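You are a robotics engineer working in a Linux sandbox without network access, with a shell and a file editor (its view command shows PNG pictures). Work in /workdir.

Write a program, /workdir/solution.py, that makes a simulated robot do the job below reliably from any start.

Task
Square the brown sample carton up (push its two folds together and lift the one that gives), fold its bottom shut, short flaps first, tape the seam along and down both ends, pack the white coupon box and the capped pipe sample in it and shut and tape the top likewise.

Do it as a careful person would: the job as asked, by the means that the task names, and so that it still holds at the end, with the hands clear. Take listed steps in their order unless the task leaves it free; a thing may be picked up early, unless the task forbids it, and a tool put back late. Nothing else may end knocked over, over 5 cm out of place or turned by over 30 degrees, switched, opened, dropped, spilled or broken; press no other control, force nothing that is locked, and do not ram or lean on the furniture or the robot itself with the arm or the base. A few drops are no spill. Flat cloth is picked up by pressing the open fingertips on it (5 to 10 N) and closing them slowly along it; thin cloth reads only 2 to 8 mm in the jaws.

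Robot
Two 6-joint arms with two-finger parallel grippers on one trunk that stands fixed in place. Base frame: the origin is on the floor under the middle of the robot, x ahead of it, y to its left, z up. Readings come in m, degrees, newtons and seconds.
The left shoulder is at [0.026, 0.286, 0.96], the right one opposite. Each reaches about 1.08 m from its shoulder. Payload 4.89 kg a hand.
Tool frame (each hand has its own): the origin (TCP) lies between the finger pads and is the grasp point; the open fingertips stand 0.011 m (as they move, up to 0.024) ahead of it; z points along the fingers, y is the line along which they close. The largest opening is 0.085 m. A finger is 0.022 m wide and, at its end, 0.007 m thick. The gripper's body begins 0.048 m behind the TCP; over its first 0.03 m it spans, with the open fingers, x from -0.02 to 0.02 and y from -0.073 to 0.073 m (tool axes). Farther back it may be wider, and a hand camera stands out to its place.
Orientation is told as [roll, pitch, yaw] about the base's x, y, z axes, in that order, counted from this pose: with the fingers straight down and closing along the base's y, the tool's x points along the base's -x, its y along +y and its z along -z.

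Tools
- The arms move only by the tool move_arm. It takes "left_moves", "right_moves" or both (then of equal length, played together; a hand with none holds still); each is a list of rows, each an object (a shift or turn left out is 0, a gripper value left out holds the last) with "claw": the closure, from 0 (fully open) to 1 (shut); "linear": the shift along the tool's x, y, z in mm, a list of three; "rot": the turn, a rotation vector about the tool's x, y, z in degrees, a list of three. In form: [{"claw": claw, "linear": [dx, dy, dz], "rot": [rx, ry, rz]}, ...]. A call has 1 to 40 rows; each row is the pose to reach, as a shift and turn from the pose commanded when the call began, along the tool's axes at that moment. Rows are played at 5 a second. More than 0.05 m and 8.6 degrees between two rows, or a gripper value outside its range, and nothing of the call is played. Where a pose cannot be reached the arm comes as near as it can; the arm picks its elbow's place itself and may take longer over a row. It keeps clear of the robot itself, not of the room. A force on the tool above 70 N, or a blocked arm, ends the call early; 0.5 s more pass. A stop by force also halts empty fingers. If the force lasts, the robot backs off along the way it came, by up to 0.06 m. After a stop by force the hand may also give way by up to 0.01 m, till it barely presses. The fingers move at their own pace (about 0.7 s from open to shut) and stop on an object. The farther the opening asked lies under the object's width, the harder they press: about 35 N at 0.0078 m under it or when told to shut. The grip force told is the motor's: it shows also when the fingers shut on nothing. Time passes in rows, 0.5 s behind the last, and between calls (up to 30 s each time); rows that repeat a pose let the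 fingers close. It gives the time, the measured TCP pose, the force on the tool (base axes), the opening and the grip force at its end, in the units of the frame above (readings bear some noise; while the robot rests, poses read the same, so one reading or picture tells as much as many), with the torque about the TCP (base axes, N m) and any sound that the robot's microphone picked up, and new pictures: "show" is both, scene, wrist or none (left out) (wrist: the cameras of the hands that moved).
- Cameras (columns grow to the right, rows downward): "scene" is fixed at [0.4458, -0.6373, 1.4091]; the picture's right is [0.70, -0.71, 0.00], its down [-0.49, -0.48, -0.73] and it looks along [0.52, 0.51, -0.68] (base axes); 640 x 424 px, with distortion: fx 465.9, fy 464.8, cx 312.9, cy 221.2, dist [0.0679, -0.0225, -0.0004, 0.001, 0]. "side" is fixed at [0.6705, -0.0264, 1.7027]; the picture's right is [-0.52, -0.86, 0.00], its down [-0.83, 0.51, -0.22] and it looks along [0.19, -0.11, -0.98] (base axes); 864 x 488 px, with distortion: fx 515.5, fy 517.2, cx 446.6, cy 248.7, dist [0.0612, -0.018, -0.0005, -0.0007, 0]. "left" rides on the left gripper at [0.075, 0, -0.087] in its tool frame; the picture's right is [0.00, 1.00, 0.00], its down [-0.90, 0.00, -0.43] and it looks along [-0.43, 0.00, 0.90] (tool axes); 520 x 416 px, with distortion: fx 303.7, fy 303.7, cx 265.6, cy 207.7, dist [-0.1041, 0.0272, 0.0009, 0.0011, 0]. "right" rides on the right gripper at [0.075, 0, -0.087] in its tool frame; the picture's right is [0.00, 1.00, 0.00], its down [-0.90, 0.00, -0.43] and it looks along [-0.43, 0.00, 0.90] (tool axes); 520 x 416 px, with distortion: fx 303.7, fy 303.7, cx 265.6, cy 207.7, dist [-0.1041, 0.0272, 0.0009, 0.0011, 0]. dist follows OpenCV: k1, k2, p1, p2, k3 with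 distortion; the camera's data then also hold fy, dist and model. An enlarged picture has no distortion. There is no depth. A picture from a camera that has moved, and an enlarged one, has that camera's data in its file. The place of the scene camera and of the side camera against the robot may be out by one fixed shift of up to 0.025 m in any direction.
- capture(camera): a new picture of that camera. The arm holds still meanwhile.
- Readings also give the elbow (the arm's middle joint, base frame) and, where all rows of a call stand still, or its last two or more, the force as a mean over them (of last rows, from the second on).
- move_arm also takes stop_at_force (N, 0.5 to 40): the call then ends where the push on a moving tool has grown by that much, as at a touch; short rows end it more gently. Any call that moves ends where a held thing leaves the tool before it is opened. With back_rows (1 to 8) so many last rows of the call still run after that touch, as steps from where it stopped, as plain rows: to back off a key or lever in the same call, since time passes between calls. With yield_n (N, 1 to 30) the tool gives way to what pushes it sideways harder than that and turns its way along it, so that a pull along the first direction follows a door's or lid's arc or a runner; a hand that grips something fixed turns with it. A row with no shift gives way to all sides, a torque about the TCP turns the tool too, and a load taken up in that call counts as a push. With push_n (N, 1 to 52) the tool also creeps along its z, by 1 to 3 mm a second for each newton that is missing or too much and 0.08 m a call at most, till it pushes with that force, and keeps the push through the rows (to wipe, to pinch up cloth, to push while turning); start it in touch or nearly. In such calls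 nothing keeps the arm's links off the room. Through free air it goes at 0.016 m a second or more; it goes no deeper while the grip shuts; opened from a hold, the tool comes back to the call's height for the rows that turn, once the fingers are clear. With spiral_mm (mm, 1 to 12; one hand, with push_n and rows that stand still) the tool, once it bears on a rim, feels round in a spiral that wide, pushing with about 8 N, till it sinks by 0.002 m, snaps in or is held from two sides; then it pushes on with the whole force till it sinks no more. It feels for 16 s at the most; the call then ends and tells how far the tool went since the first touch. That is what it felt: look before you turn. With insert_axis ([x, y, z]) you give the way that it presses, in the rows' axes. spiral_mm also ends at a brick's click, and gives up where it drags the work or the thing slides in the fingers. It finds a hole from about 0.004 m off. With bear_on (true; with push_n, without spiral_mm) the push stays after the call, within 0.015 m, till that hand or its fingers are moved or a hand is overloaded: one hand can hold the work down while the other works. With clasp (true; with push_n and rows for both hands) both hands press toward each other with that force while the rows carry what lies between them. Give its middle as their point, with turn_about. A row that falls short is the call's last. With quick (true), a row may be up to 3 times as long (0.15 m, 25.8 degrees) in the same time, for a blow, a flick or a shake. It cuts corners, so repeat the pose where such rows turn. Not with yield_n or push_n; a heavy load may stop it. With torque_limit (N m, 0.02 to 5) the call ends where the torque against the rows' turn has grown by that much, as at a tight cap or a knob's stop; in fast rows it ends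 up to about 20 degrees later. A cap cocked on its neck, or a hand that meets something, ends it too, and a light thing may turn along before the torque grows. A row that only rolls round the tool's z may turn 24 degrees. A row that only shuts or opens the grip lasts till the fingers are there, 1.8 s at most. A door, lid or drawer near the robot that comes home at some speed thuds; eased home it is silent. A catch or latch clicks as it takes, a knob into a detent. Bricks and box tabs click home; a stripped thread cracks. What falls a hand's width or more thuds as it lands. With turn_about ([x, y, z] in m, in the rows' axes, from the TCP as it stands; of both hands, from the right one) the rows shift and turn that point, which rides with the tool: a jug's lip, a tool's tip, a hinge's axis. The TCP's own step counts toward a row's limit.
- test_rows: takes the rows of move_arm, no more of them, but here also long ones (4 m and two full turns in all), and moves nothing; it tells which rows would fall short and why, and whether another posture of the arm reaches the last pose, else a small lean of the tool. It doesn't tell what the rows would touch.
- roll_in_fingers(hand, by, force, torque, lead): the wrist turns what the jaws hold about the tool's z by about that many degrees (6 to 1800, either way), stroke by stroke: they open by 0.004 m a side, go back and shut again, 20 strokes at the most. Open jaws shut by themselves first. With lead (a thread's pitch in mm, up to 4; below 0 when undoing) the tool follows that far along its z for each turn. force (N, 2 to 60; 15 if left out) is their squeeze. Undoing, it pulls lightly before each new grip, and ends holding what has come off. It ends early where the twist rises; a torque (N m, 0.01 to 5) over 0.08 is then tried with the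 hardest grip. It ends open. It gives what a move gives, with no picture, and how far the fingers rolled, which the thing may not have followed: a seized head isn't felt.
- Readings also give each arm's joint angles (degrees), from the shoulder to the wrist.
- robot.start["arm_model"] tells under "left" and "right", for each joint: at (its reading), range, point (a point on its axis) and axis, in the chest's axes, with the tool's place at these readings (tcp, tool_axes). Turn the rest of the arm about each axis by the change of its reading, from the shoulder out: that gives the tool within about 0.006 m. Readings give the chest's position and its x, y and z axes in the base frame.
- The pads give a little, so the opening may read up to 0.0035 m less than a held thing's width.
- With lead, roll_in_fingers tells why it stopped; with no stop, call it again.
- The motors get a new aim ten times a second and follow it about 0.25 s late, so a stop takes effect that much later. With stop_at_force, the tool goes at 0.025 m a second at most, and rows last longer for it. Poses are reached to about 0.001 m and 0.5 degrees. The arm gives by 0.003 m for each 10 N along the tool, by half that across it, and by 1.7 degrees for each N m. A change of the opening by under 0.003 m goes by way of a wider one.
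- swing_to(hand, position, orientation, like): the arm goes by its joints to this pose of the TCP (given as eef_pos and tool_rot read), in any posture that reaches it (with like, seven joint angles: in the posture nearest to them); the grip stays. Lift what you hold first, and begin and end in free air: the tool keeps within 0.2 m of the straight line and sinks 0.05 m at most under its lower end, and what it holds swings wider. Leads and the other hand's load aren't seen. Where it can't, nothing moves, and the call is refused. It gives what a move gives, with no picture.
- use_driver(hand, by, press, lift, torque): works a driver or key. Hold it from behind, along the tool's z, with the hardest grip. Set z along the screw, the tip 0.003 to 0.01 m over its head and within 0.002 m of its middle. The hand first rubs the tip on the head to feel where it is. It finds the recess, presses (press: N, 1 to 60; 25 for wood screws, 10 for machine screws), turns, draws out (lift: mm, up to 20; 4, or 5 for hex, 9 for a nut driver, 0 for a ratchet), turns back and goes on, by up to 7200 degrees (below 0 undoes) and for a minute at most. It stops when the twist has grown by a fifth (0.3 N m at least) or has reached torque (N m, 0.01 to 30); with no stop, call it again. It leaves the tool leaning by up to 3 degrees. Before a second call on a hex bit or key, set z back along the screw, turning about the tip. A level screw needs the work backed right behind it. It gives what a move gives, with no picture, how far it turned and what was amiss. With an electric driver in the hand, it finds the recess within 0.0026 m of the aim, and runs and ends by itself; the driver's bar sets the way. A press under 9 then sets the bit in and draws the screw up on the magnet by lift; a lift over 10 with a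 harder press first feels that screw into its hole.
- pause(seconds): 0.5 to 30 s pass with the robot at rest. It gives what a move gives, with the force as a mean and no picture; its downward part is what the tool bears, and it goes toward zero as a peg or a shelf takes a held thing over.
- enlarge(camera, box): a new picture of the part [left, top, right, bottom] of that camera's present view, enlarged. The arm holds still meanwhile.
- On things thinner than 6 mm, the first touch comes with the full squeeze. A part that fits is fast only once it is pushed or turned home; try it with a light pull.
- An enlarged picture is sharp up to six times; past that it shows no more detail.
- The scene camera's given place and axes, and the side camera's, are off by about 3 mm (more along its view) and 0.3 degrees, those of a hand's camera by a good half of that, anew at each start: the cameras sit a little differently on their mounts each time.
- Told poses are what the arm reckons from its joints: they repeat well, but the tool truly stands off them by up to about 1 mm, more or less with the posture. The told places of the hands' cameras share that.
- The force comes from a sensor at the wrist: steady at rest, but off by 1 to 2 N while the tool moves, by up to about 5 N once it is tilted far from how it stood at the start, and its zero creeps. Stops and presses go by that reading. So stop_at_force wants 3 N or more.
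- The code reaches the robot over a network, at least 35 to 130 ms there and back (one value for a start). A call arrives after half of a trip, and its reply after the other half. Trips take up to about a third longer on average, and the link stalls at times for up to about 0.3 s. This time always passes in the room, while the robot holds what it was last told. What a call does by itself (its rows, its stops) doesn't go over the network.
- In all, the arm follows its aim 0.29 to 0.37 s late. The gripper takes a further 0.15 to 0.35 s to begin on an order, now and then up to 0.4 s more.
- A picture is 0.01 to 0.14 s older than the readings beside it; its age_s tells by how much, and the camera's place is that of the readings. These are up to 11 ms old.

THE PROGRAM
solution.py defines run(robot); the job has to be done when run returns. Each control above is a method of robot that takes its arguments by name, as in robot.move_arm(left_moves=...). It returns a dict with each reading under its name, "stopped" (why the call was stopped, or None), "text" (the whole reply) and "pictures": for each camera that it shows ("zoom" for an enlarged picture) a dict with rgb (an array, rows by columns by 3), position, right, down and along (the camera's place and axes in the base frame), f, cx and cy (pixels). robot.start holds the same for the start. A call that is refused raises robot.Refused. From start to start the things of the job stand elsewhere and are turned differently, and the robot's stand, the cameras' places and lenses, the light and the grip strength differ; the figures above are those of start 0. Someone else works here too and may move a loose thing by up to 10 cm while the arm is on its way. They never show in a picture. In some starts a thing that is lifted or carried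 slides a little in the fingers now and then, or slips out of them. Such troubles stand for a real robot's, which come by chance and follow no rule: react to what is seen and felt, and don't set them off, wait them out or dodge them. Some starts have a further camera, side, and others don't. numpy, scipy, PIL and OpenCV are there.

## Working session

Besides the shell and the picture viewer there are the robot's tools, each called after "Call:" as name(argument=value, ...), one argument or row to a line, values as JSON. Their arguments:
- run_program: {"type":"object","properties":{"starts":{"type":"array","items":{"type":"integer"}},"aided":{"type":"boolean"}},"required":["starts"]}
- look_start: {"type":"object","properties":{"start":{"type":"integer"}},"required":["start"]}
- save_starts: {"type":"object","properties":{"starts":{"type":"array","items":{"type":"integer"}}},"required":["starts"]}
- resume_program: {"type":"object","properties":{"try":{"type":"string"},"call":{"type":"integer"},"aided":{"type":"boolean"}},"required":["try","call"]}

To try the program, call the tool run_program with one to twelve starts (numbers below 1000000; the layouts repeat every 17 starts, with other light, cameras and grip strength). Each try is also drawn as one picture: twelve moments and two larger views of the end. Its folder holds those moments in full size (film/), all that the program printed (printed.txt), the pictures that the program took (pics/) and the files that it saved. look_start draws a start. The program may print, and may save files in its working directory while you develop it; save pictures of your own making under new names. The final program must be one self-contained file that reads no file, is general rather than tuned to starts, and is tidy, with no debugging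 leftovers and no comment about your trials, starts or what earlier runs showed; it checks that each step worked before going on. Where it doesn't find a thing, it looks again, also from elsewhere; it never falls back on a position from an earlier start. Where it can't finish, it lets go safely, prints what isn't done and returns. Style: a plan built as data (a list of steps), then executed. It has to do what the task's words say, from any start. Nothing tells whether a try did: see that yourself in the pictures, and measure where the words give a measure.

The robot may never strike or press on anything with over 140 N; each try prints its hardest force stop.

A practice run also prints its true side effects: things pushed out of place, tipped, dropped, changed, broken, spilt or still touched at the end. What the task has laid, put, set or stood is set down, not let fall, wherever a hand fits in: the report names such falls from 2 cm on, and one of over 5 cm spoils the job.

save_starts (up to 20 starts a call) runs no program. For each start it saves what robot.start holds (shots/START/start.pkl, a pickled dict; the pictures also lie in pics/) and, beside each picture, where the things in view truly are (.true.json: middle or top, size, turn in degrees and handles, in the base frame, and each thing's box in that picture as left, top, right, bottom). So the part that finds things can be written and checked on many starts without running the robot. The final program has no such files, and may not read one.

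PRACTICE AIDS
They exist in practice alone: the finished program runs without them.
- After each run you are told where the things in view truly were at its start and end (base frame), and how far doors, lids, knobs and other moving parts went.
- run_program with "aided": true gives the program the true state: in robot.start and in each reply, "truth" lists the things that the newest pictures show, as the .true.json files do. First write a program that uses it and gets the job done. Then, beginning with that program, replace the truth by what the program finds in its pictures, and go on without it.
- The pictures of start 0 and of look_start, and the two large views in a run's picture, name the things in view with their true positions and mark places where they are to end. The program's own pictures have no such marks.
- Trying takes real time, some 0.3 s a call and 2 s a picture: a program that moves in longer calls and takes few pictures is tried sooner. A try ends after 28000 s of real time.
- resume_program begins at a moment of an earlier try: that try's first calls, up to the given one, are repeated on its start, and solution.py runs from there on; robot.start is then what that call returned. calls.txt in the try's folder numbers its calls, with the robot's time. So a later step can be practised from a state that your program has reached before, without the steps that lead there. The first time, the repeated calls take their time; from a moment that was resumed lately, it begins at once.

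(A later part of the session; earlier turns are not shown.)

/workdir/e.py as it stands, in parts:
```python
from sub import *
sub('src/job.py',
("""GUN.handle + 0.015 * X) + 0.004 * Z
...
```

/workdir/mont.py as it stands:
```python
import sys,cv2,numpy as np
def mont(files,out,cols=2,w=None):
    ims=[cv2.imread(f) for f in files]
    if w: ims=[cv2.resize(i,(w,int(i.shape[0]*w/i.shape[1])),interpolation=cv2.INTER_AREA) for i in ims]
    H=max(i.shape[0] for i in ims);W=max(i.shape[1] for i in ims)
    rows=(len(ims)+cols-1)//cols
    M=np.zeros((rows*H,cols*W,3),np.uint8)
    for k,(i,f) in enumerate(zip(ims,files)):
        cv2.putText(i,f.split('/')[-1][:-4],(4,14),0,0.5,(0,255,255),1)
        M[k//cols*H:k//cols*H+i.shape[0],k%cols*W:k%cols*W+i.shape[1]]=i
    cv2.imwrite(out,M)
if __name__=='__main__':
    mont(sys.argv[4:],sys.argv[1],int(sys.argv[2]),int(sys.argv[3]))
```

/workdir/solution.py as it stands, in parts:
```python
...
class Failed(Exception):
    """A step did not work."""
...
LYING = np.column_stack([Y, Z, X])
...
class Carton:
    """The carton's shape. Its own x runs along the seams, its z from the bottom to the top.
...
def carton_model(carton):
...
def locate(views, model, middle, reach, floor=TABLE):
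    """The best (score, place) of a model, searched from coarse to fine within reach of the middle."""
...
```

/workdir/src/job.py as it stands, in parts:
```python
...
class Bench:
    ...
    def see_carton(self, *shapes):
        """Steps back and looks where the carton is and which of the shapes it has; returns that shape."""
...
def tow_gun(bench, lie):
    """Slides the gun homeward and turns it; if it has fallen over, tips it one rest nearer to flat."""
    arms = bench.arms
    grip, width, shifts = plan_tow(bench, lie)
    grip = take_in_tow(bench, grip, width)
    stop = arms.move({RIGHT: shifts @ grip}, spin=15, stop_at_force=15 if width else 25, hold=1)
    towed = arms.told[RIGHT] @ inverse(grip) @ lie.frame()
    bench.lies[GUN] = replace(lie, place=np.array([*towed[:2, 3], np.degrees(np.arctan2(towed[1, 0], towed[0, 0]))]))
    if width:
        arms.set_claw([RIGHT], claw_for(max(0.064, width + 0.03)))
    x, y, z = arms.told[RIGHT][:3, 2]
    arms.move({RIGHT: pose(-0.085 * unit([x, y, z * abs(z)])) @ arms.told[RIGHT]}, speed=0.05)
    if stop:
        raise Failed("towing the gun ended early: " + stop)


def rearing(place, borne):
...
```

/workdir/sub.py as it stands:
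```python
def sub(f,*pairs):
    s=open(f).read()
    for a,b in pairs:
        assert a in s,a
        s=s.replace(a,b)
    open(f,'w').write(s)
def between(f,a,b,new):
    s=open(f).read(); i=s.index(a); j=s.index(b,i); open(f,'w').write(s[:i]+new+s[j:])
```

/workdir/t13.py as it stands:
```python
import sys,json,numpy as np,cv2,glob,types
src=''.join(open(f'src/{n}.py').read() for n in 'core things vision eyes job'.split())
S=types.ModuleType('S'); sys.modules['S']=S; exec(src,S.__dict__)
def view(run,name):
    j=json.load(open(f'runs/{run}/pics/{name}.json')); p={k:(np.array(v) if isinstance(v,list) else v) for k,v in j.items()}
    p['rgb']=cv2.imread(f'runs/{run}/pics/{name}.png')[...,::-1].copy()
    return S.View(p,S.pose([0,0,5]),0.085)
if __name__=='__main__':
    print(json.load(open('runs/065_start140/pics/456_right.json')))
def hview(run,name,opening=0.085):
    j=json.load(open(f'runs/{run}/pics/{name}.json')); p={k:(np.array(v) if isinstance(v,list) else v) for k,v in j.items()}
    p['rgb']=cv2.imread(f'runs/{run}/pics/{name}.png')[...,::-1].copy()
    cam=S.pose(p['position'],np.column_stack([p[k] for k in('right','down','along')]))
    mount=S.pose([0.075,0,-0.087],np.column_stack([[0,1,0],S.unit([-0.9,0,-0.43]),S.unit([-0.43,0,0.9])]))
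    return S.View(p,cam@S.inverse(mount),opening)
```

View /workdir/v/a.png

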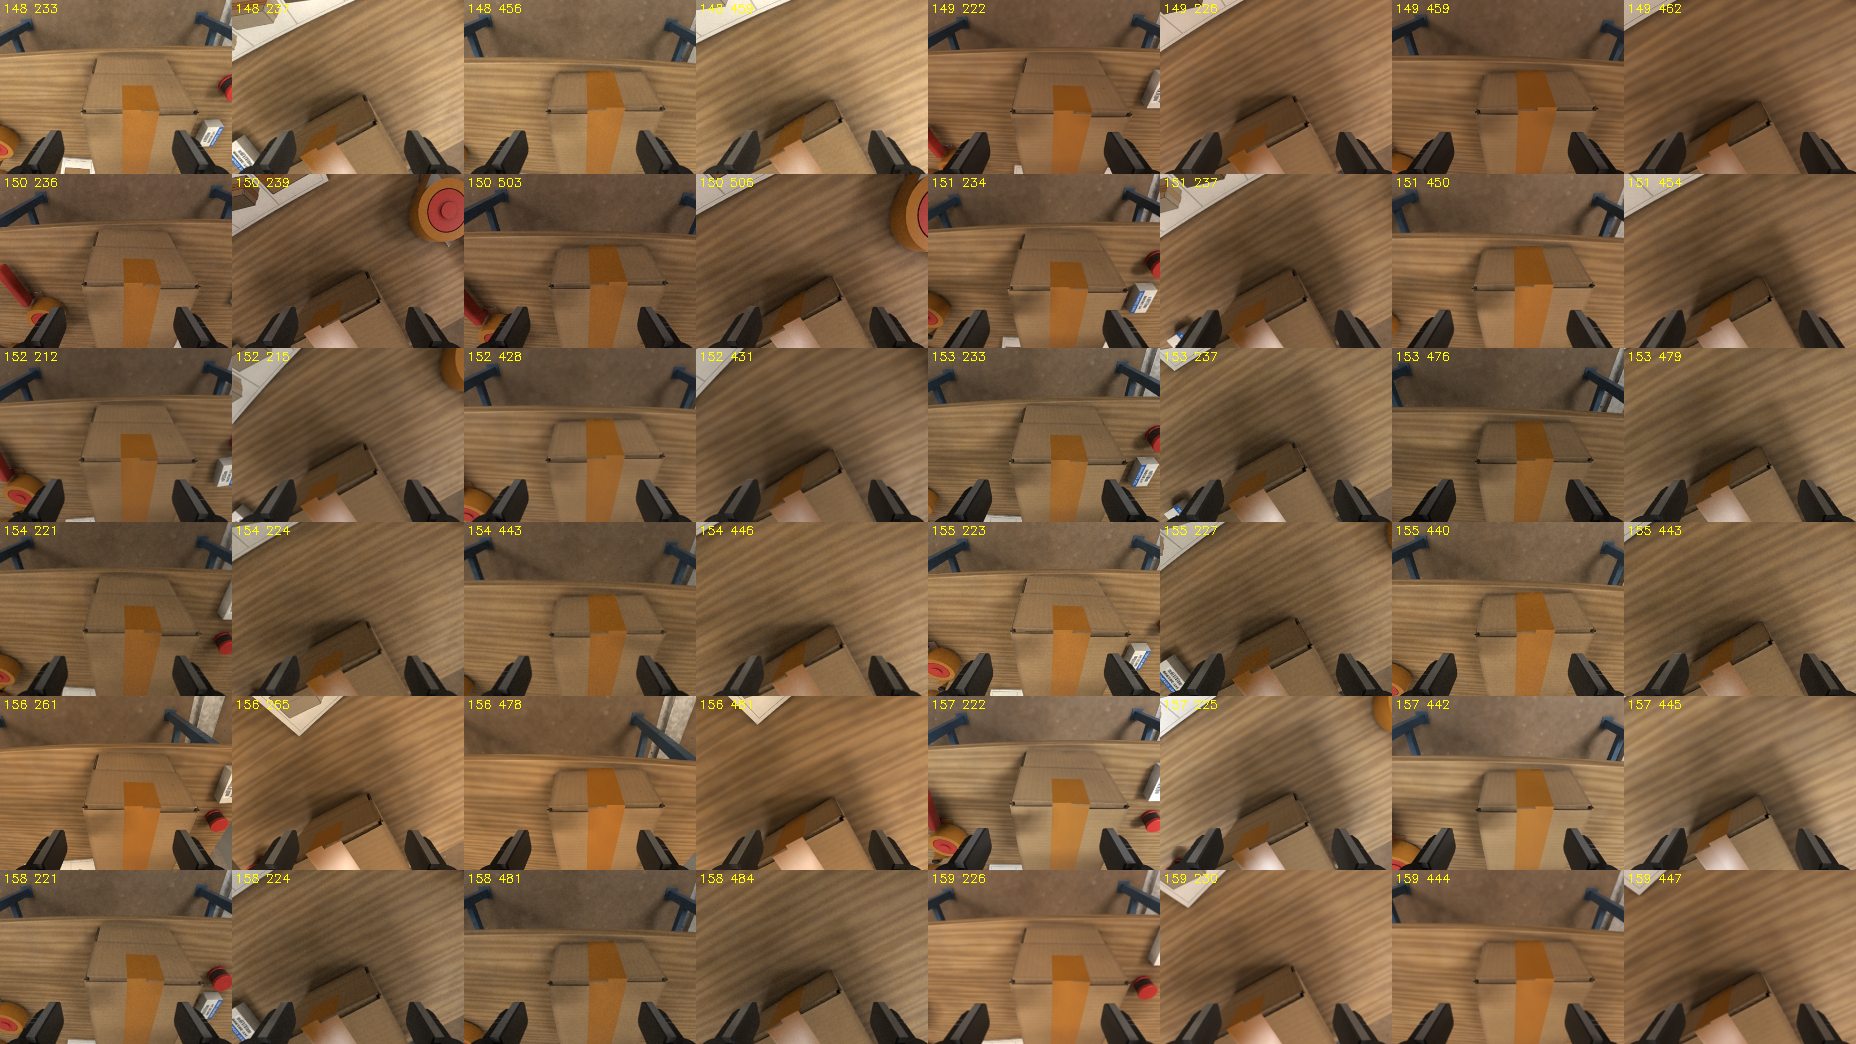

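```bash
cd /workdir && python3 - <<'E'
from sub import sub
sub('src/job.py',('''        raise Failed("towing the gun ended early: " + stop)
''','''        raise Failed("towing the gun ended early: " + stop)
    bench.see_carton()
'''))
E
cat src/{core,things,vision,eyes,job}.py > solution.py && awk 'length>120' solution.py; python3 mock.py 2>&1 | tail -2; cp solution.py old/final_068.py; diff old/final_067.py solution.py
cat > /tmp/q.py <<'E'
import sys; sys.path.insert(0,'/workdir')
from t13 import *
from S import *
np.set_printoptions(precision=3,suppress=True)
for l,r in (('073_left','074_right'),('083_left','084_right')):
    print(locate([hview('067_start156',l),hview('067_start156',r)],carton_model(Carton(LYING)),(0.75,-0.25,0),(0.15,0.25,30)))
E
python3 /tmp/q.py; P=runs/067_start156/pics; python3 mont.py v/a.png 3 420 $P/074_right.png $P/083_left.png $P/084_right.png
```

```text
The carton is packed, shut and taped.
mock calls 288
1262a1263
>     bench.see_carton()
(np.float64(0.3496134717932583), array([ 0.723, -0.363, 16.987]))
(np.float64(0.35954927344605914), array([ 0.731, -0.162, -3.397]))
```

View /workdir/v/a.png

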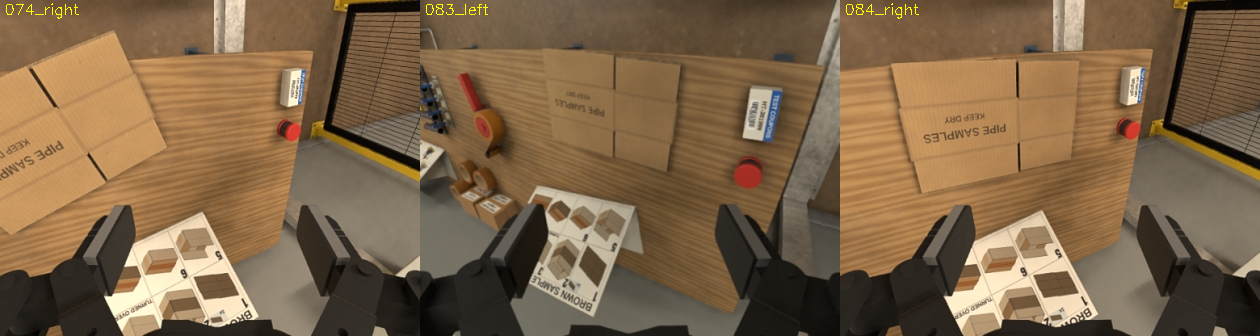

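Call:
run_program(
  starts=[160,161,162,163,164,165,166,167,168,169,170,171],
)

```text
start 160: the program ran to its end; ended at 947 s after 413 calls; force stops 0; side effects: none; picture: runs/068_start160/film.png
truly, at the start (base frame, m): brown sample carton middle [0.804, -0.144, 0.742], turned -80.0 degrees; white coupon box middle [0.867, 0.025, 0.756], turned -179.0 degrees; brown sample carton inside top [0.76, -0.152, 0.818], turned -80.0 degrees; capped pipe sample middle [0.691, 0.097, 0.762], turned -112.0 degrees; brown sample carton back bottom flap middle [0.741, -0.307, 0.751], turned to 0.0 degrees (shut 90.0, open 0.0); brown sample carton back wall middle [0.829, -0.292, 0.751], turned to 178.0 degrees (shut 90.0, open 0.0); brown sample carton front bottom flap middle [0.716, -0.159, 0.742], turned to 0.0 degrees (shut 90.0, open 0.0); red tape gun middle [0.813, -0.516, 0.769], turned 12.0 degrees; brown sample carton left bottom flap middle [0.714, -0.124, 0.748], turned to 0.0 degrees (shut 90.0, open 0.0); brown sample carton left wall middle [0.798, -0.11, 0.748], turned to 2.0 degrees (shut 90.0, open 0.0); brown sample carton back top flap middle [0.916, -0.277, 0.751], turned to 0.0 degrees (shut 90.0, open 0.0); brown sample carton left top flap middle [0.881, -0.095, 0.748], turned to 0.0 degrees (shut 90.0, open 0.0); brown sample carton front top flap middle [0.891, -0.129, 0.742], turned to 0.0 degrees (shut 90.0, open 0.0)
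truly, at the end (base frame, m): brown sample carton middle [0.723, 0.024, 0.792], turned 2.0 degrees; white coupon box middle [0.732, -0.088, 0.763], turned 2.0 degrees; brown sample carton inside top [0.725, -0.053, 0.748], turned 2.0 degrees; capped pipe sample middle [0.729, -0.011, 0.765], turned 90.0 degrees; brown sample carton back top flap middle [0.732, -0.092, 0.843], turned to 90.1 degrees (shut 90.0, open 0.0); brown sample carton front top flap middle [0.724, -0.015, 0.843], turned to 90.4 degrees (shut 90.0, open 0.0); brown sample carton left top flap middle [0.654, -0.054, 0.839], turned to 90.8 degrees (shut 90.0, open 0.0); brown sample carton back wall middle [0.733, -0.13, 0.792], turned to 92.4 degrees (shut 90.0, open 0.0); brown sample carton right top flap middle [0.802, -0.052, 0.837], turned to 92.5 degrees (shut 90.0, open 0.0); brown sample carton left wall middle [0.616, -0.057, 0.792], turned to 87.6 degrees (shut 90.0, open 0.0)
truly, parts that move: brown sample carton back bottom flap turns from 90 (shut) to 0 (open) degrees: 0 at the start, 0 to 90.4 on the way, 90 at the end; brown sample carton back wall turns from 90 (shut) to 0 (open) degrees: 178 at the start, 45 to 178 on the way, 92.4 at the end; brown sample carton front bottom flap turns from 90 (shut) to 0 (open) degrees: 0 at the start, -1 to 90.4 on the way, 90 at the end; brown sample carton left bottom flap turns from 90 (shut) to 0 (open) degrees: 0 at the start, -2.8 to 167.6 on the way, 89.7 at the end; brown sample carton left wall turns from 90 (shut) to 0 (open) degrees: 2 at the start, 2 to 135 on the way, 87.6 at the end; brown sample carton back top flap turns from 90 (shut) to 0 (open) degrees: 0 at the start, -0.1 to 90.4 on the way, 90.1 at the end; brown sample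 carton left top flap turns from 90 (shut) to 0 (open) degrees: 0 at the start, 0 to 167 on the way, 90.8 at the end; brown sample carton front top flap turns from 90 (shut) to 0 (open) degrees: 0 at the start, 0 to 90.4 on the way, 90.4 at the end
The carton is packed, shut and taped.

start 161: the program ran to its end; ended at 996 s after 420 calls; force stops 0; side effects: none; picture: runs/068_start161/film.png
truly, at the start (base frame, m): white coupon box middle [0.692, 0.123, 0.756], turned -117.0 degrees; brown sample carton inside top [0.735, -0.071, 0.818], turned -112.0 degrees; capped pipe sample middle [0.913, 0.104, 0.762], turned 90.0 degrees; brown sample carton right bottom flap middle [0.629, -0.227, 0.744], turned to -0.0 degrees (shut 90.0, open 0.0); brown sample carton back bottom flap middle [0.639, -0.193, 0.751], turned to 0.0 degrees (shut 90.0, open 0.0); brown sample carton right wall middle [0.708, -0.259, 0.744], turned to 2.0 degrees (shut 90.0, open 0.0); brown sample carton back wall middle [0.721, -0.226, 0.751], turned to 178.0 degrees (shut 90.0, open 0.0); brown sample carton left bottom flap middle [0.711, -0.023, 0.748], turned to 0.0 degrees (shut 90.0, open 0.0); brown sample carton right top flap middle [0.787, -0.291, 0.744], turned to -0.0 degrees (shut 90.0, open 0.0); brown sample carton back top flap middle [0.803, -0.259, 0.751], turned to 0.0 degrees (shut 90.0, open 0.0); brown sample carton front bottom flap middle [0.694, -0.054, 0.742], turned to 0.0 degrees (shut 90.0, open 0.0); red tape gun middle [0.839, -0.435, 0.769], turned 26.0 degrees; brown sample carton left wall middle [0.79, -0.055, 0.748], turned to 2.0 degrees (shut 90.0, open 0.0)
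truly, at the end (base frame, m): brown sample carton middle [0.722, 0.027, 0.792], turned 1.0 degrees; white coupon box middle [0.729, -0.083, 0.763], turned 3.0 degrees; brown sample carton inside top [0.724, -0.05, 0.748], turned 1.0 degrees; capped pipe sample middle [0.726, -0.008, 0.765], turned -69.0 degrees; brown sample carton front top flap middle [0.723, -0.011, 0.843], turned to 90.4 degrees (shut 90.0, open 0.0); brown sample carton back top flap middle [0.73, -0.088, 0.843], turned to 90.1 degrees (shut 90.0, open 0.0); brown sample carton left top flap middle [0.653, -0.05, 0.838], turned to 92.0 degrees (shut 90.0, open 0.0); brown sample carton back wall middle [0.731, -0.127, 0.792], turned to 92.1 degrees (shut 90.0, open 0.0); brown sample carton right top flap middle [0.8, -0.049, 0.838], turned to 91.4 degrees (shut 90.0, open 0.0); brown sample carton left wall middle [0.615, -0.053, 0.792], turned to 87.9 degrees (shut 90.0, open 0.0)
truly, parts that move: brown sample carton right bottom flap turns from 90 (shut) to 0 (open) degrees: -0 at the start, -0 to 170.8 on the way, 89.7 at the end; brown sample carton back bottom flap turns from 90 (shut) to 0 (open) degrees: 0 at the start, 0 to 90.4 on the way, 90 at the end; brown sample carton right wall turns from 90 (shut) to 0 (open) degrees: 2 at the start, 2 to 135 on the way, 87.9 at the end; brown sample carton back wall turns from 90 (shut) to 0 (open) degrees: 178 at the start, 45 to 178 on the way, 92.1 at the end; brown sample carton left bottom flap turns from 90 (shut) to 0 (open) degrees: 0 at the start, -3 to 168.6 on the way, 89.7 at the end; brown sample carton right top flap turns from 90 (shut) to 0 (open) degrees: -0 at the start, -0 to 168.5 on the way, 91.4 at the end; brown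 sample carton back top flap turns from 90 (shut) to 0 (open) degrees: 0 at the start, -0.2 to 90.4 on the way, 90.1 at the end; brown sample carton front bottom flap turns from 90 (shut) to 0 (open) degrees: 0 at the start, -0.2 to 90.4 on the way, 90 at the end
The carton is packed, shut and taped.

start 162: the program ran to its end; ended at 962 s after 418 calls; force stops 0; side effects: none; picture: runs/068_start162/film.png
truly, at the start (base frame, m): brown sample carton middle [0.849, -0.163, 0.742], turned -103.0 degrees; white coupon box middle [0.785, 0.046, 0.756], turned -173.0 degrees; brown sample carton inside top [0.805, -0.153, 0.818], turned -103.0 degrees; capped pipe sample middle [0.803, 0.13, 0.762], turned -56.0 degrees; brown sample carton back bottom flap middle [0.729, -0.29, 0.751], turned to 0.0 degrees (shut 90.0, open 0.0); brown sample carton front bottom flap middle [0.762, -0.144, 0.742], turned to 0.0 degrees (shut 90.0, open 0.0); brown sample carton back wall middle [0.816, -0.309, 0.751], turned to 178.0 degrees (shut 90.0, open 0.0); brown sample carton left bottom flap middle [0.773, -0.11, 0.748], turned to 0.0 degrees (shut 90.0, open 0.0); brown sample carton left wall middle [0.856, -0.129, 0.748], turned to 2.0 degrees (shut 90.0, open 0.0); brown sample carton back top flap middle [0.902, -0.329, 0.751], turned to 0.0 degrees (shut 90.0, open 0.0)
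truly, at the end (base frame, m): brown sample carton middle [0.722, 0.026, 0.792], turned 2.0 degrees; white coupon box middle [0.732, -0.089, 0.763], turned 3.0 degrees; brown sample carton inside top [0.724, -0.051, 0.748], turned 2.0 degrees; capped pipe sample middle [0.734, -0.012, 0.765], turned 149.0 degrees; brown sample carton front top flap middle [0.723, -0.012, 0.843], turned to 90.4 degrees (shut 90.0, open 0.0); brown sample carton back top flap middle [0.731, -0.089, 0.843], turned to 90.2 degrees (shut 90.0, open 0.0); brown sample carton left top flap middle [0.653, -0.052, 0.839], turned to 90.8 degrees (shut 90.0, open 0.0); brown sample carton back wall middle [0.732, -0.127, 0.792], turned to 92.3 degrees (shut 90.0, open 0.0); brown sample carton right top flap middle [0.801, -0.05, 0.837], turned to 93.3 degrees (shut 90.0, open 0.0); brown sample carton left wall middle [0.615, -0.054, 0.792], turned to 87.7 degrees (shut 90.0, open 0.0)
truly, parts that move: brown sample carton back bottom flap turns from 90 (shut) to 0 (open) degrees: 0 at the start, 0 to 90.4 on the way, 90 at the end; brown sample carton front bottom flap turns from 90 (shut) to 0 (open) degrees: 0 at the start, -0.9 to 90.4 on the way, 90 at the end; brown sample carton back wall turns from 90 (shut) to 0 (open) degrees: 178 at the start, 45 to 178 on the way, 92.3 at the end; brown sample carton left bottom flap turns from 90 (shut) to 0 (open) degrees: 0 at the start, -3.1 to 169.4 on the way, 89.7 at the end; brown sample carton left wall turns from 90 (shut) to 0 (open) degrees: 2 at the start, 2 to 135 on the way, 87.7 at the end; brown sample carton back top flap turns from 90 (shut) to 0 (open) degrees: 0 at the start, -0.2 to 90.4 on the way, 90.2 at the end; brown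 sample carton right bottom flap turns from 90 (shut) to 0 (open) degrees: -0 at the start, -0 to 167.8 on the way, 89.7 at the end; brown sample carton right wall turns from 90 (shut) to 0 (open) degrees: 2 at the start, 2 to 135 on the way, 87.7 at the end
The carton is packed, shut and taped.

start 163: the program ran to its end; ended at 930 s after 399 calls; force stops 0; side effects: none; picture: runs/068_start163/film.png
truly, at the start (base frame, m): brown sample carton middle [0.746, -0.197, 0.742], turned -102.0 degrees; white coupon box middle [0.67, 0.033, 0.756], turned -72.0 degrees; brown sample carton inside top [0.703, -0.188, 0.818], turned -102.0 degrees; capped pipe sample middle [0.762, 0.198, 0.762], turned -94.0 degrees; brown sample carton back wall middle [0.715, -0.344, 0.751], turned to 178.0 degrees (shut 90.0, open 0.0); brown sample carton back top flap middle [0.802, -0.362, 0.751], turned to 0.0 degrees (shut 90.0, open 0.0); brown sample carton back bottom flap middle [0.628, -0.325, 0.751], turned to 0.0 degrees (shut 90.0, open 0.0); brown sample carton front top flap middle [0.833, -0.216, 0.742], turned to 0.0 degrees (shut 90.0, open 0.0); brown sample carton left wall middle [0.754, -0.163, 0.748], turned to 2.0 degrees (shut 90.0, open 0.0); brown sample carton front bottom flap middle [0.659, -0.179, 0.742], turned to 0.0 degrees (shut 90.0, open 0.0); brown sample carton left top flap middle [0.837, -0.181, 0.748], turned to 0.0 degrees (shut 90.0, open 0.0); brown sample carton left bottom flap middle [0.671, -0.145, 0.748], turned to 0.0 degrees (shut 90.0, open 0.0); red tape gun middle [0.886, -0.567, 0.769], turned -9.0 degrees; leaflet middle [1.055, -0.151, 0.873], turned -90.0 degrees
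truly, at the end (base frame, m): brown sample carton middle [0.727, 0.024, 0.792], turned 1.0 degrees; white coupon box middle [0.729, -0.087, 0.763], turned -178.0 degrees; brown sample carton inside top [0.728, -0.053, 0.748], turned 1.0 degrees; capped pipe sample middle [0.727, -0.013, 0.765], turned 102.0 degrees; brown sample carton back top flap middle [0.733, -0.091, 0.843], turned to 90.1 degrees (shut 90.0, open 0.0); brown sample carton front top flap middle [0.727, -0.014, 0.843], turned to 90.5 degrees (shut 90.0, open 0.0); brown sample carton left top flap middle [0.656, -0.053, 0.837], turned to 93.6 degrees (shut 90.0, open 0.0); brown sample carton back wall middle [0.734, -0.129, 0.792], turned to 91.9 degrees (shut 90.0, open 0.0); brown sample carton right top flap middle [0.804, -0.052, 0.838], turned to 91.5 degrees (shut 90.0, open 0.0); brown sample carton left wall middle [0.618, -0.055, 0.792], turned to 88.1 degrees (shut 90.0, open 0.0)
truly, parts that move: brown sample carton back wall turns from 90 (shut) to 0 (open) degrees: 178 at the start, 45 to 178 on the way, 91.9 at the end; brown sample carton back top flap turns from 90 (shut) to 0 (open) degrees: 0 at the start, -0.6 to 90.4 on the way, 90.1 at the end; brown sample carton back bottom flap turns from 90 (shut) to 0 (open) degrees: 0 at the start, -0.1 to 90.4 on the way, 90 at the end; brown sample carton front top flap turns from 90 (shut) to 0 (open) degrees: 0 at the start, -0.2 to 90.5 on the way, 90.5 at the end; brown sample carton left wall turns from 90 (shut) to 0 (open) degrees: 2 at the start, 2 to 135 on the way, 88.1 at the end; brown sample carton front bottom flap turns from 90 (shut) to 0 (open) degrees: 0 at the start, -1 to 90.4 on the way, 90 at the end; brown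 sample carton left top flap turns from 90 (shut) to 0 (open) degrees: 0 at the start, 0 to 172 on the way, 93.6 at the end; brown sample carton left bottom flap turns from 90 (shut) to 0 (open) degrees: 0 at the start, -3.2 to 170.8 on the way, 89.7 at the end
The carton is packed, shut and taped.

start 164: the program ran to its end; ended at 964 s after 415 calls; force stops 0; side effects: none; picture: runs/068_start164/film.png
truly, at the start (base frame, m): brown sample carton middle [0.848, -0.18, 0.742], turned -99.0 degrees; white coupon box middle [0.879, 0.112, 0.756], turned 18.0 degrees; brown sample carton inside top [0.804, -0.173, 0.818], turned -99.0 degrees; capped pipe sample middle [0.854, -0.012, 0.762], turned -84.0 degrees; brown sample carton back bottom flap middle [0.737, -0.314, 0.751], turned to 0.0 degrees (shut 90.0, open 0.0); brown sample carton right bottom flap middle [0.735, -0.349, 0.744], turned to -0.0 degrees (shut 90.0, open 0.0); brown sample carton front bottom flap middle [0.76, -0.166, 0.742], turned to 0.0 degrees (shut 90.0, open 0.0); brown sample carton back wall middle [0.825, -0.328, 0.751], turned to 178.0 degrees (shut 90.0, open 0.0); brown sample carton left bottom flap middle [0.769, -0.132, 0.748], turned to 0.0 degrees (shut 90.0, open 0.0); brown sample carton right wall middle [0.819, -0.363, 0.744], turned to 2.0 degrees (shut 90.0, open 0.0); brown sample carton left wall middle [0.853, -0.145, 0.748], turned to 2.0 degrees (shut 90.0, open 0.0); brown sample carton back top flap middle [0.913, -0.341, 0.751], turned to 0.0 degrees (shut 90.0, open 0.0); brown sample carton right top flap middle [0.903, -0.375, 0.744], turned to -0.0 degrees (shut 90.0, open 0.0)
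truly, at the end (base frame, m): brown sample carton middle [0.721, 0.028, 0.792], turned 1.0 degrees; white coupon box middle [0.727, -0.087, 0.763], turned -177.0 degrees; brown sample carton inside top [0.722, -0.049, 0.748], turned 1.0 degrees; capped pipe sample middle [0.726, -0.006, 0.765], turned 120.0 degrees; brown sample carton front top flap middle [0.722, -0.01, 0.843], turned to 90.4 degrees (shut 90.0, open 0.0); brown sample carton back top flap middle [0.729, -0.088, 0.843], turned to 90.1 degrees (shut 90.0, open 0.0); brown sample carton left top flap middle [0.652, -0.049, 0.837], turned to 93.2 degrees (shut 90.0, open 0.0); brown sample carton back wall middle [0.73, -0.126, 0.792], turned to 92.2 degrees (shut 90.0, open 0.0); brown sample carton right top flap middle [0.799, -0.049, 0.837], turned to 93.4 degrees (shut 90.0, open 0.0); brown sample carton left wall middle [0.614, -0.052, 0.792], turned to 87.8 degrees (shut 90.0, open 0.0)
truly, parts that move: brown sample carton back bottom flap turns from 90 (shut) to 0 (open) degrees: 0 at the start, 0 to 90.4 on the way, 90 at the end; brown sample carton right bottom flap turns from 90 (shut) to 0 (open) degrees: -0 at the start, -0.9 to 171.3 on the way, 89.7 at the end; brown sample carton front bottom flap turns from 90 (shut) to 0 (open) degrees: 0 at the start, -0.6 to 90.4 on the way, 90 at the end; brown sample carton back wall turns from 90 (shut) to 0 (open) degrees: 178 at the start, 45 to 178 on the way, 92.2 at the end; brown sample carton left bottom flap turns from 90 (shut) to 0 (open) degrees: 0 at the start, -3.7 to 169.3 on the way, 89.7 at the end; brown sample carton right wall turns from 90 (shut) to 0 (open) degrees: 2 at the start, 2 to 135 on the way, 87.8 at the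 end; brown sample carton left wall turns from 90 (shut) to 0 (open) degrees: 2 at the start, 2 to 135 on the way, 87.8 at the end; brown sample carton back top flap turns from 90 (shut) to 0 (open) degrees: 0 at the start, -0.2 to 90.4 on the way, 90.1 at the end
The carton is packed, shut and taped.

start 165: the program ran to its end; ended at 986 s after 415 calls; force stops 0; side effects: none; picture: runs/068_start165/film.png
truly, at the start (base frame, m): brown sample carton middle [0.809, -0.096, 0.742], turned -108.0 degrees; white coupon box middle [0.85, 0.141, 0.756], turned -101.0 degrees; brown sample carton inside top [0.767, -0.082, 0.818], turned -108.0 degrees; capped pipe sample middle [0.734, 0.128, 0.762], turned -92.0 degrees; brown sample carton right bottom flap middle [0.671, -0.245, 0.744], turned to -0.0 degrees (shut 90.0, open 0.0); brown sample carton right wall middle [0.752, -0.272, 0.744], turned to 2.0 degrees (shut 90.0, open 0.0); brown sample carton back bottom flap middle [0.679, -0.211, 0.751], turned to 0.0 degrees (shut 90.0, open 0.0); brown sample carton back wall middle [0.763, -0.238, 0.751], turned to 178.0 degrees (shut 90.0, open 0.0); red tape gun middle [0.821, -0.478, 0.769], turned -1.0 degrees; brown sample carton back top flap middle [0.848, -0.266, 0.751], turned to 0.0 degrees (shut 90.0, open 0.0); brown sample carton front bottom flap middle [0.725, -0.068, 0.742], turned to 0.0 degrees (shut 90.0, open 0.0); brown sample carton left bottom flap middle [0.739, -0.036, 0.748], turned to 0.0 degrees (shut 90.0, open 0.0); brown sample carton front top flap middle [0.894, -0.123, 0.742], turned to 0.0 degrees (shut 90.0, open 0.0); brown sample carton left wall middle [0.82, -0.062, 0.748], turned to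 2.0 degrees (shut 90.0, open 0.0)
truly, at the end (base frame, m): brown sample carton middle [0.723, 0.026, 0.792], turned 1.0 degrees; white coupon box middle [0.727, -0.09, 0.763], turned -177.0 degrees; brown sample carton inside top [0.725, -0.051, 0.748], turned 1.0 degrees; capped pipe sample middle [0.727, -0.016, 0.765], turned 108.0 degrees; brown sample carton front top flap middle [0.724, -0.012, 0.843], turned to 90.4 degrees (shut 90.0, open 0.0); brown sample carton back top flap middle [0.732, -0.089, 0.843], turned to 90.2 degrees (shut 90.0, open 0.0); brown sample carton left top flap middle [0.654, -0.051, 0.837], turned to 92.6 degrees (shut 90.0, open 0.0); brown sample carton back wall middle [0.733, -0.128, 0.792], turned to 92.4 degrees (shut 90.0, open 0.0); brown sample carton right top flap middle [0.802, -0.051, 0.837], turned to 93.0 degrees (shut 90.0, open 0.0); brown sample carton left wall middle [0.616, -0.054, 0.792], turned to 87.6 degrees (shut 90.0, open 0.0)
truly, parts that move: brown sample carton right bottom flap turns from 90 (shut) to 0 (open) degrees: -0 at the start, -1.3 to 167.4 on the way, 89.7 at the end; brown sample carton right wall turns from 90 (shut) to 0 (open) degrees: 2 at the start, 2 to 135 on the way, 87.6 at the end; brown sample carton back bottom flap turns from 90 (shut) to 0 (open) degrees: 0 at the start, 0 to 90.4 on the way, 90 at the end; brown sample carton back wall turns from 90 (shut) to 0 (open) degrees: 178 at the start, 45 to 178 on the way, 92.4 at the end; brown sample carton back top flap turns from 90 (shut) to 0 (open) degrees: 0 at the start, 0 to 90.4 on the way, 90.2 at the end; brown sample carton front bottom flap turns from 90 (shut) to 0 (open) degrees: 0 at the start, -0.5 to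 90.4 on the way, 90 at the end; brown sample carton left bottom flap turns from 90 (shut) to 0 (open) degrees: 0 at the start, -3.1 to 170.9 on the way, 89.7 at the end; brown sample carton front top flap turns from 90 (shut) to 0 (open) degrees: 0 at the start, -0.2 to 90.4 on the way, 90.4 at the end
The carton is packed, shut and taped.

start 166: the program ran to its end; ended at 954 s after 402 calls; force stops 0; side effects: none; picture: runs/068_start166/film.png
truly, at the start (base frame, m): brown sample carton middle [0.8, -0.063, 0.742], turned -61.0 degrees; white coupon box middle [0.753, 0.143, 0.756], turned -20.0 degrees; brown sample carton inside top [0.761, -0.084, 0.818], turned -61.0 degrees; capped pipe sample middle [0.769, 0.312, 0.762], turned -158.0 degrees; brown sample carton left bottom flap middle [0.709, -0.073, 0.748], turned to 0.0 degrees (shut 90.0, open 0.0); brown sample carton front bottom flap middle [0.723, -0.106, 0.742], turned to 0.0 degrees (shut 90.0, open 0.0); brown sample carton back bottom flap middle [0.795, -0.237, 0.751], turned to 0.0 degrees (shut 90.0, open 0.0); brown sample carton right bottom flap middle [0.816, -0.266, 0.744], turned to -0.0 degrees (shut 90.0, open 0.0); brown sample carton left wall middle [0.783, -0.032, 0.748], turned to 2.0 degrees (shut 90.0, open 0.0); brown sample carton left top flap middle [0.858, 0.009, 0.748], turned to 0.0 degrees (shut 90.0, open 0.0); brown sample carton back wall middle [0.873, -0.194, 0.751], turned to 178.0 degrees (shut 90.0, open 0.0); brown sample carton front top flap middle [0.878, -0.02, 0.742], turned to 0.0 degrees (shut 90.0, open 0.0)
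truly, at the end (base frame, m): brown sample carton middle [0.726, 0.024, 0.792], turned 1.0 degrees; white coupon box middle [0.728, -0.093, 0.763], turned -177.0 degrees; brown sample carton inside top [0.727, -0.053, 0.748], turned 1.0 degrees; capped pipe sample middle [0.725, -0.015, 0.765], turned 36.0 degrees; brown sample carton back top flap middle [0.734, -0.091, 0.843], turned to 90.1 degrees (shut 90.0, open 0.0); brown sample carton front top flap middle [0.726, -0.014, 0.843], turned to 90.4 degrees (shut 90.0, open 0.0); brown sample carton left top flap middle [0.656, -0.053, 0.837], turned to 93.7 degrees (shut 90.0, open 0.0); brown sample carton back wall middle [0.735, -0.129, 0.792], turned to 92.3 degrees (shut 90.0, open 0.0); brown sample carton right top flap middle [0.804, -0.052, 0.838], turned to 91.3 degrees (shut 90.0, open 0.0); brown sample carton left wall middle [0.618, -0.055, 0.792], turned to 87.7 degrees (shut 90.0, open 0.0)
truly, parts that move: brown sample carton left bottom flap turns from 90 (shut) to 0 (open) degrees: 0 at the start, -1.9 to 165 on the way, 89.7 at the end; brown sample carton front bottom flap turns from 90 (shut) to 0 (open) degrees: 0 at the start, -0.2 to 90.4 on the way, 90 at the end; brown sample carton back bottom flap turns from 90 (shut) to 0 (open) degrees: 0 at the start, 0 to 90.4 on the way, 90 at the end; brown sample carton right bottom flap turns from 90 (shut) to 0 (open) degrees: -0 at the start, -1.1 to 172 on the way, 89.7 at the end; brown sample carton left wall turns from 90 (shut) to 0 (open) degrees: 2 at the start, 2 to 135 on the way, 87.7 at the end; brown sample carton left top flap turns from 90 (shut) to 0 (open) degrees: 0 at the start, 0 to 172 on the way, 93.7 at the end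; brown sample carton back wall turns from 90 (shut) to 0 (open) degrees: 178 at the start, 45 to 178 on the way, 92.3 at the end; brown sample carton front top flap turns from 90 (shut) to 0 (open) degrees: 0 at the start, -0.3 to 90.4 on the way, 90.4 at the end
The carton is packed, shut and taped.

start 167: the program ran to its end; ended at 1079 s after 451 calls; force stops 0; side effects: none; picture: runs/068_start167/film.png
truly, at the start (base frame, m): brown sample carton middle [0.815, 0.071, 0.742], turned -84.0 degrees; white coupon box middle [0.946, 0.244, 0.756], turned 60.0 degrees; brown sample carton inside top [0.771, 0.067, 0.818], turned -84.0 degrees; capped pipe sample middle [0.801, 0.246, 0.762], turned 120.0 degrees; brown sample carton back bottom flap middle [0.741, -0.087, 0.751], turned to 0.0 degrees (shut 90.0, open 0.0); red tape gun middle [0.824, -0.308, 0.769], turned 11.0 degrees; brown sample carton back wall middle [0.83, -0.078, 0.751], turned to 178.0 degrees (shut 90.0, open 0.0); brown sample carton front bottom flap middle [0.727, 0.063, 0.742], turned to 0.0 degrees (shut 90.0, open 0.0); brown sample carton back top flap middle [0.918, -0.069, 0.751], turned to 0.0 degrees (shut 90.0, open 0.0); brown sample carton left bottom flap middle [0.727, 0.098, 0.748], turned to 0.0 degrees (shut 90.0, open 0.0); brown sample carton left wall middle [0.812, 0.106, 0.748], turned to 2.0 degrees (shut 90.0, open 0.0); brown sample carton front top flap middle [0.904, 0.08, 0.742], turned to 0.0 degrees (shut 90.0, open 0.0)
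truly, at the end (base frame, m): brown sample carton middle [0.722, 0.035, 0.792], turned 0.0 degrees; white coupon box middle [0.729, -0.083, 0.763], turned -179.0 degrees; brown sample carton inside top [0.723, -0.042, 0.748], turned 0.0 degrees; capped pipe sample middle [0.729, -0.008, 0.765], turned -34.0 degrees; brown sample carton back top flap middle [0.729, -0.081, 0.843], turned to 90.1 degrees (shut 90.0, open 0.0); brown sample carton left top flap middle [0.652, -0.041, 0.838], turned to 92.3 degrees (shut 90.0, open 0.0); brown sample carton front top flap middle [0.722, -0.003, 0.843], turned to 90.4 degrees (shut 90.0, open 0.0); brown sample carton right top flap middle [0.799, -0.043, 0.838], turned to 92.1 degrees (shut 90.0, open 0.0); brown sample carton back wall middle [0.729, -0.119, 0.792], turned to 92.3 degrees (shut 90.0, open 0.0); brown sample carton left wall middle [0.614, -0.043, 0.792], turned to 87.7 degrees (shut 90.0, open 0.0); brown sample carton left bottom flap middle [0.652, -0.041, 0.745], turned to 89.7 degrees (shut 90.0, open 0.0); brown sample carton right wall middle [0.837, -0.041, 0.792], turned to 87.7 degrees (shut 90.0, open 0.0); brown sample carton back bottom flap middle [0.729, -0.081, 0.742], turned to 90.0 degrees (shut 90.0, open 0.0); brown sample carton front bottom flap middle [0.722, -0.003, 0.742], turned to 90.0 degrees (shut 90.0, open 0.0)
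truly, parts that move: brown sample carton back bottom flap turns from 90 (shut) to 0 (open) degrees: 0 at the start, 0 to 90.4 on the way, 90 at the end; brown sample carton back wall turns from 90 (shut) to 0 (open) degrees: 178 at the start, 45 to 178 on the way, 92.3 at the end; brown sample carton front bottom flap turns from 90 (shut) to 0 (open) degrees: 0 at the start, -0.5 to 90.4 on the way, 90 at the end; brown sample carton back top flap turns from 90 (shut) to 0 (open) degrees: 0 at the start, 0 to 90.4 on the way, 90.1 at the end; brown sample carton left bottom flap turns from 90 (shut) to 0 (open) degrees: 0 at the start, -3.5 to 167.9 on the way, 89.7 at the end; brown sample carton left wall turns from 90 (shut) to 0 (open) degrees: 2 at the start, 2 to 135 on the way, 87.7 at the end; brown sample carton front top flap turns from 90 (shut) to 0 (open) degrees: 0 at the start, -0.1 to 90.4 on the way, 90.4 at the end; brown sample carton left top flap turns from 90 (shut) to 0 (open) degrees: 0 at the start, 0 to 169.6 on the way, 92.3 at the end
Trouble at 'tape the bottom': a move ended early: stopped in row 19 (right hand): the held thing left the tool; the commanded pose is now the measured one
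Trouble at 'tape the bottom': the carton does not have the shape that it should
The carton is packed, shut and taped.

start 168: the program ran to its end; ended at 989 s after 432 calls; force stops 0; side effects: none; picture: runs/068_start168/film.png
truly, at the start (base frame, m): brown sample carton middle [0.767, -0.012, 0.742], turned -89.0 degrees; white coupon box middle [0.801, 0.162, 0.756], turned 93.0 degrees; brown sample carton inside top [0.723, -0.013, 0.818], turned -89.0 degrees; capped pipe sample middle [0.658, 0.127, 0.762], turned -108.0 degrees; brown sample carton back bottom flap middle [0.68, -0.163, 0.751], turned to 0.0 degrees (shut 90.0, open 0.0); red tape gun middle [0.79, -0.444, 0.769], turned 6.0 degrees; brown sample carton back wall middle [0.769, -0.162, 0.751], turned to 178.0 degrees (shut 90.0, open 0.0); brown sample carton back top flap middle [0.858, -0.161, 0.751], turned to 0.0 degrees (shut 90.0, open 0.0); brown sample carton front bottom flap middle [0.678, -0.013, 0.742], turned to 0.0 degrees (shut 90.0, open 0.0); brown sample carton left bottom flap middle [0.682, 0.022, 0.748], turned to 0.0 degrees (shut 90.0, open 0.0)
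truly, at the end (base frame, m): brown sample carton middle [0.721, 0.022, 0.792], turned 2.0 degrees; white coupon box middle [0.726, -0.096, 0.763], turned 3.0 degrees; brown sample carton inside top [0.724, -0.055, 0.748], turned 2.0 degrees; capped pipe sample middle [0.724, -0.018, 0.765], turned 92.0 degrees; brown sample carton back top flap middle [0.73, -0.093, 0.843], turned to 90.2 degrees (shut 90.0, open 0.0); brown sample carton front top flap middle [0.723, -0.016, 0.843], turned to 90.4 degrees (shut 90.0, open 0.0); brown sample carton left top flap middle [0.653, -0.056, 0.838], turned to 91.0 degrees (shut 90.0, open 0.0); brown sample carton back wall middle [0.732, -0.131, 0.792], turned to 91.9 degrees (shut 90.0, open 0.0); brown sample carton right top flap middle [0.8, -0.053, 0.837], turned to 92.8 degrees (shut 90.0, open 0.0); brown sample carton left wall middle [0.615, -0.059, 0.792], turned to 88.1 degrees (shut 90.0, open 0.0)
truly, parts that move: brown sample carton back bottom flap turns from 90 (shut) to 0 (open) degrees: 0 at the start, 0 to 90.4 on the way, 90 at the end; brown sample carton back wall turns from 90 (shut) to 0 (open) degrees: 178 at the start, 45 to 178 on the way, 91.9 at the end; brown sample carton back top flap turns from 90 (shut) to 0 (open) degrees: 0 at the start, -0.1 to 90.4 on the way, 90.2 at the end; brown sample carton front bottom flap turns from 90 (shut) to 0 (open) degrees: 0 at the start, -0.3 to 90.4 on the way, 90 at the end; brown sample carton left bottom flap turns from 90 (shut) to 0 (open) degrees: 0 at the start, -2.1 to 168 on the way, 89.7 at the end; brown sample carton left wall turns from 90 (shut) to 0 (open) degrees: 2 at the start, 2 to 135 on the way, 88.1 at the end; brown sample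 carton right bottom flap turns from 90 (shut) to 0 (open) degrees: -0 at the start, -0.4 to 169.4 on the way, 89.7 at the end; brown sample carton left top flap turns from 90 (shut) to 0 (open) degrees: 0 at the start, 0 to 167.2 on the way, 91 at the end
Trouble at 'make room': the left fingers shut to 0.0000 m, not to 0.0500 m
Trouble at 'make room': a sample still lies in the way
The carton is packed, shut and taped.

start 169: the program ran to its end; ended at 966 s after 409 calls; force stops 0; side effects: none; picture: runs/068_start169/film.png
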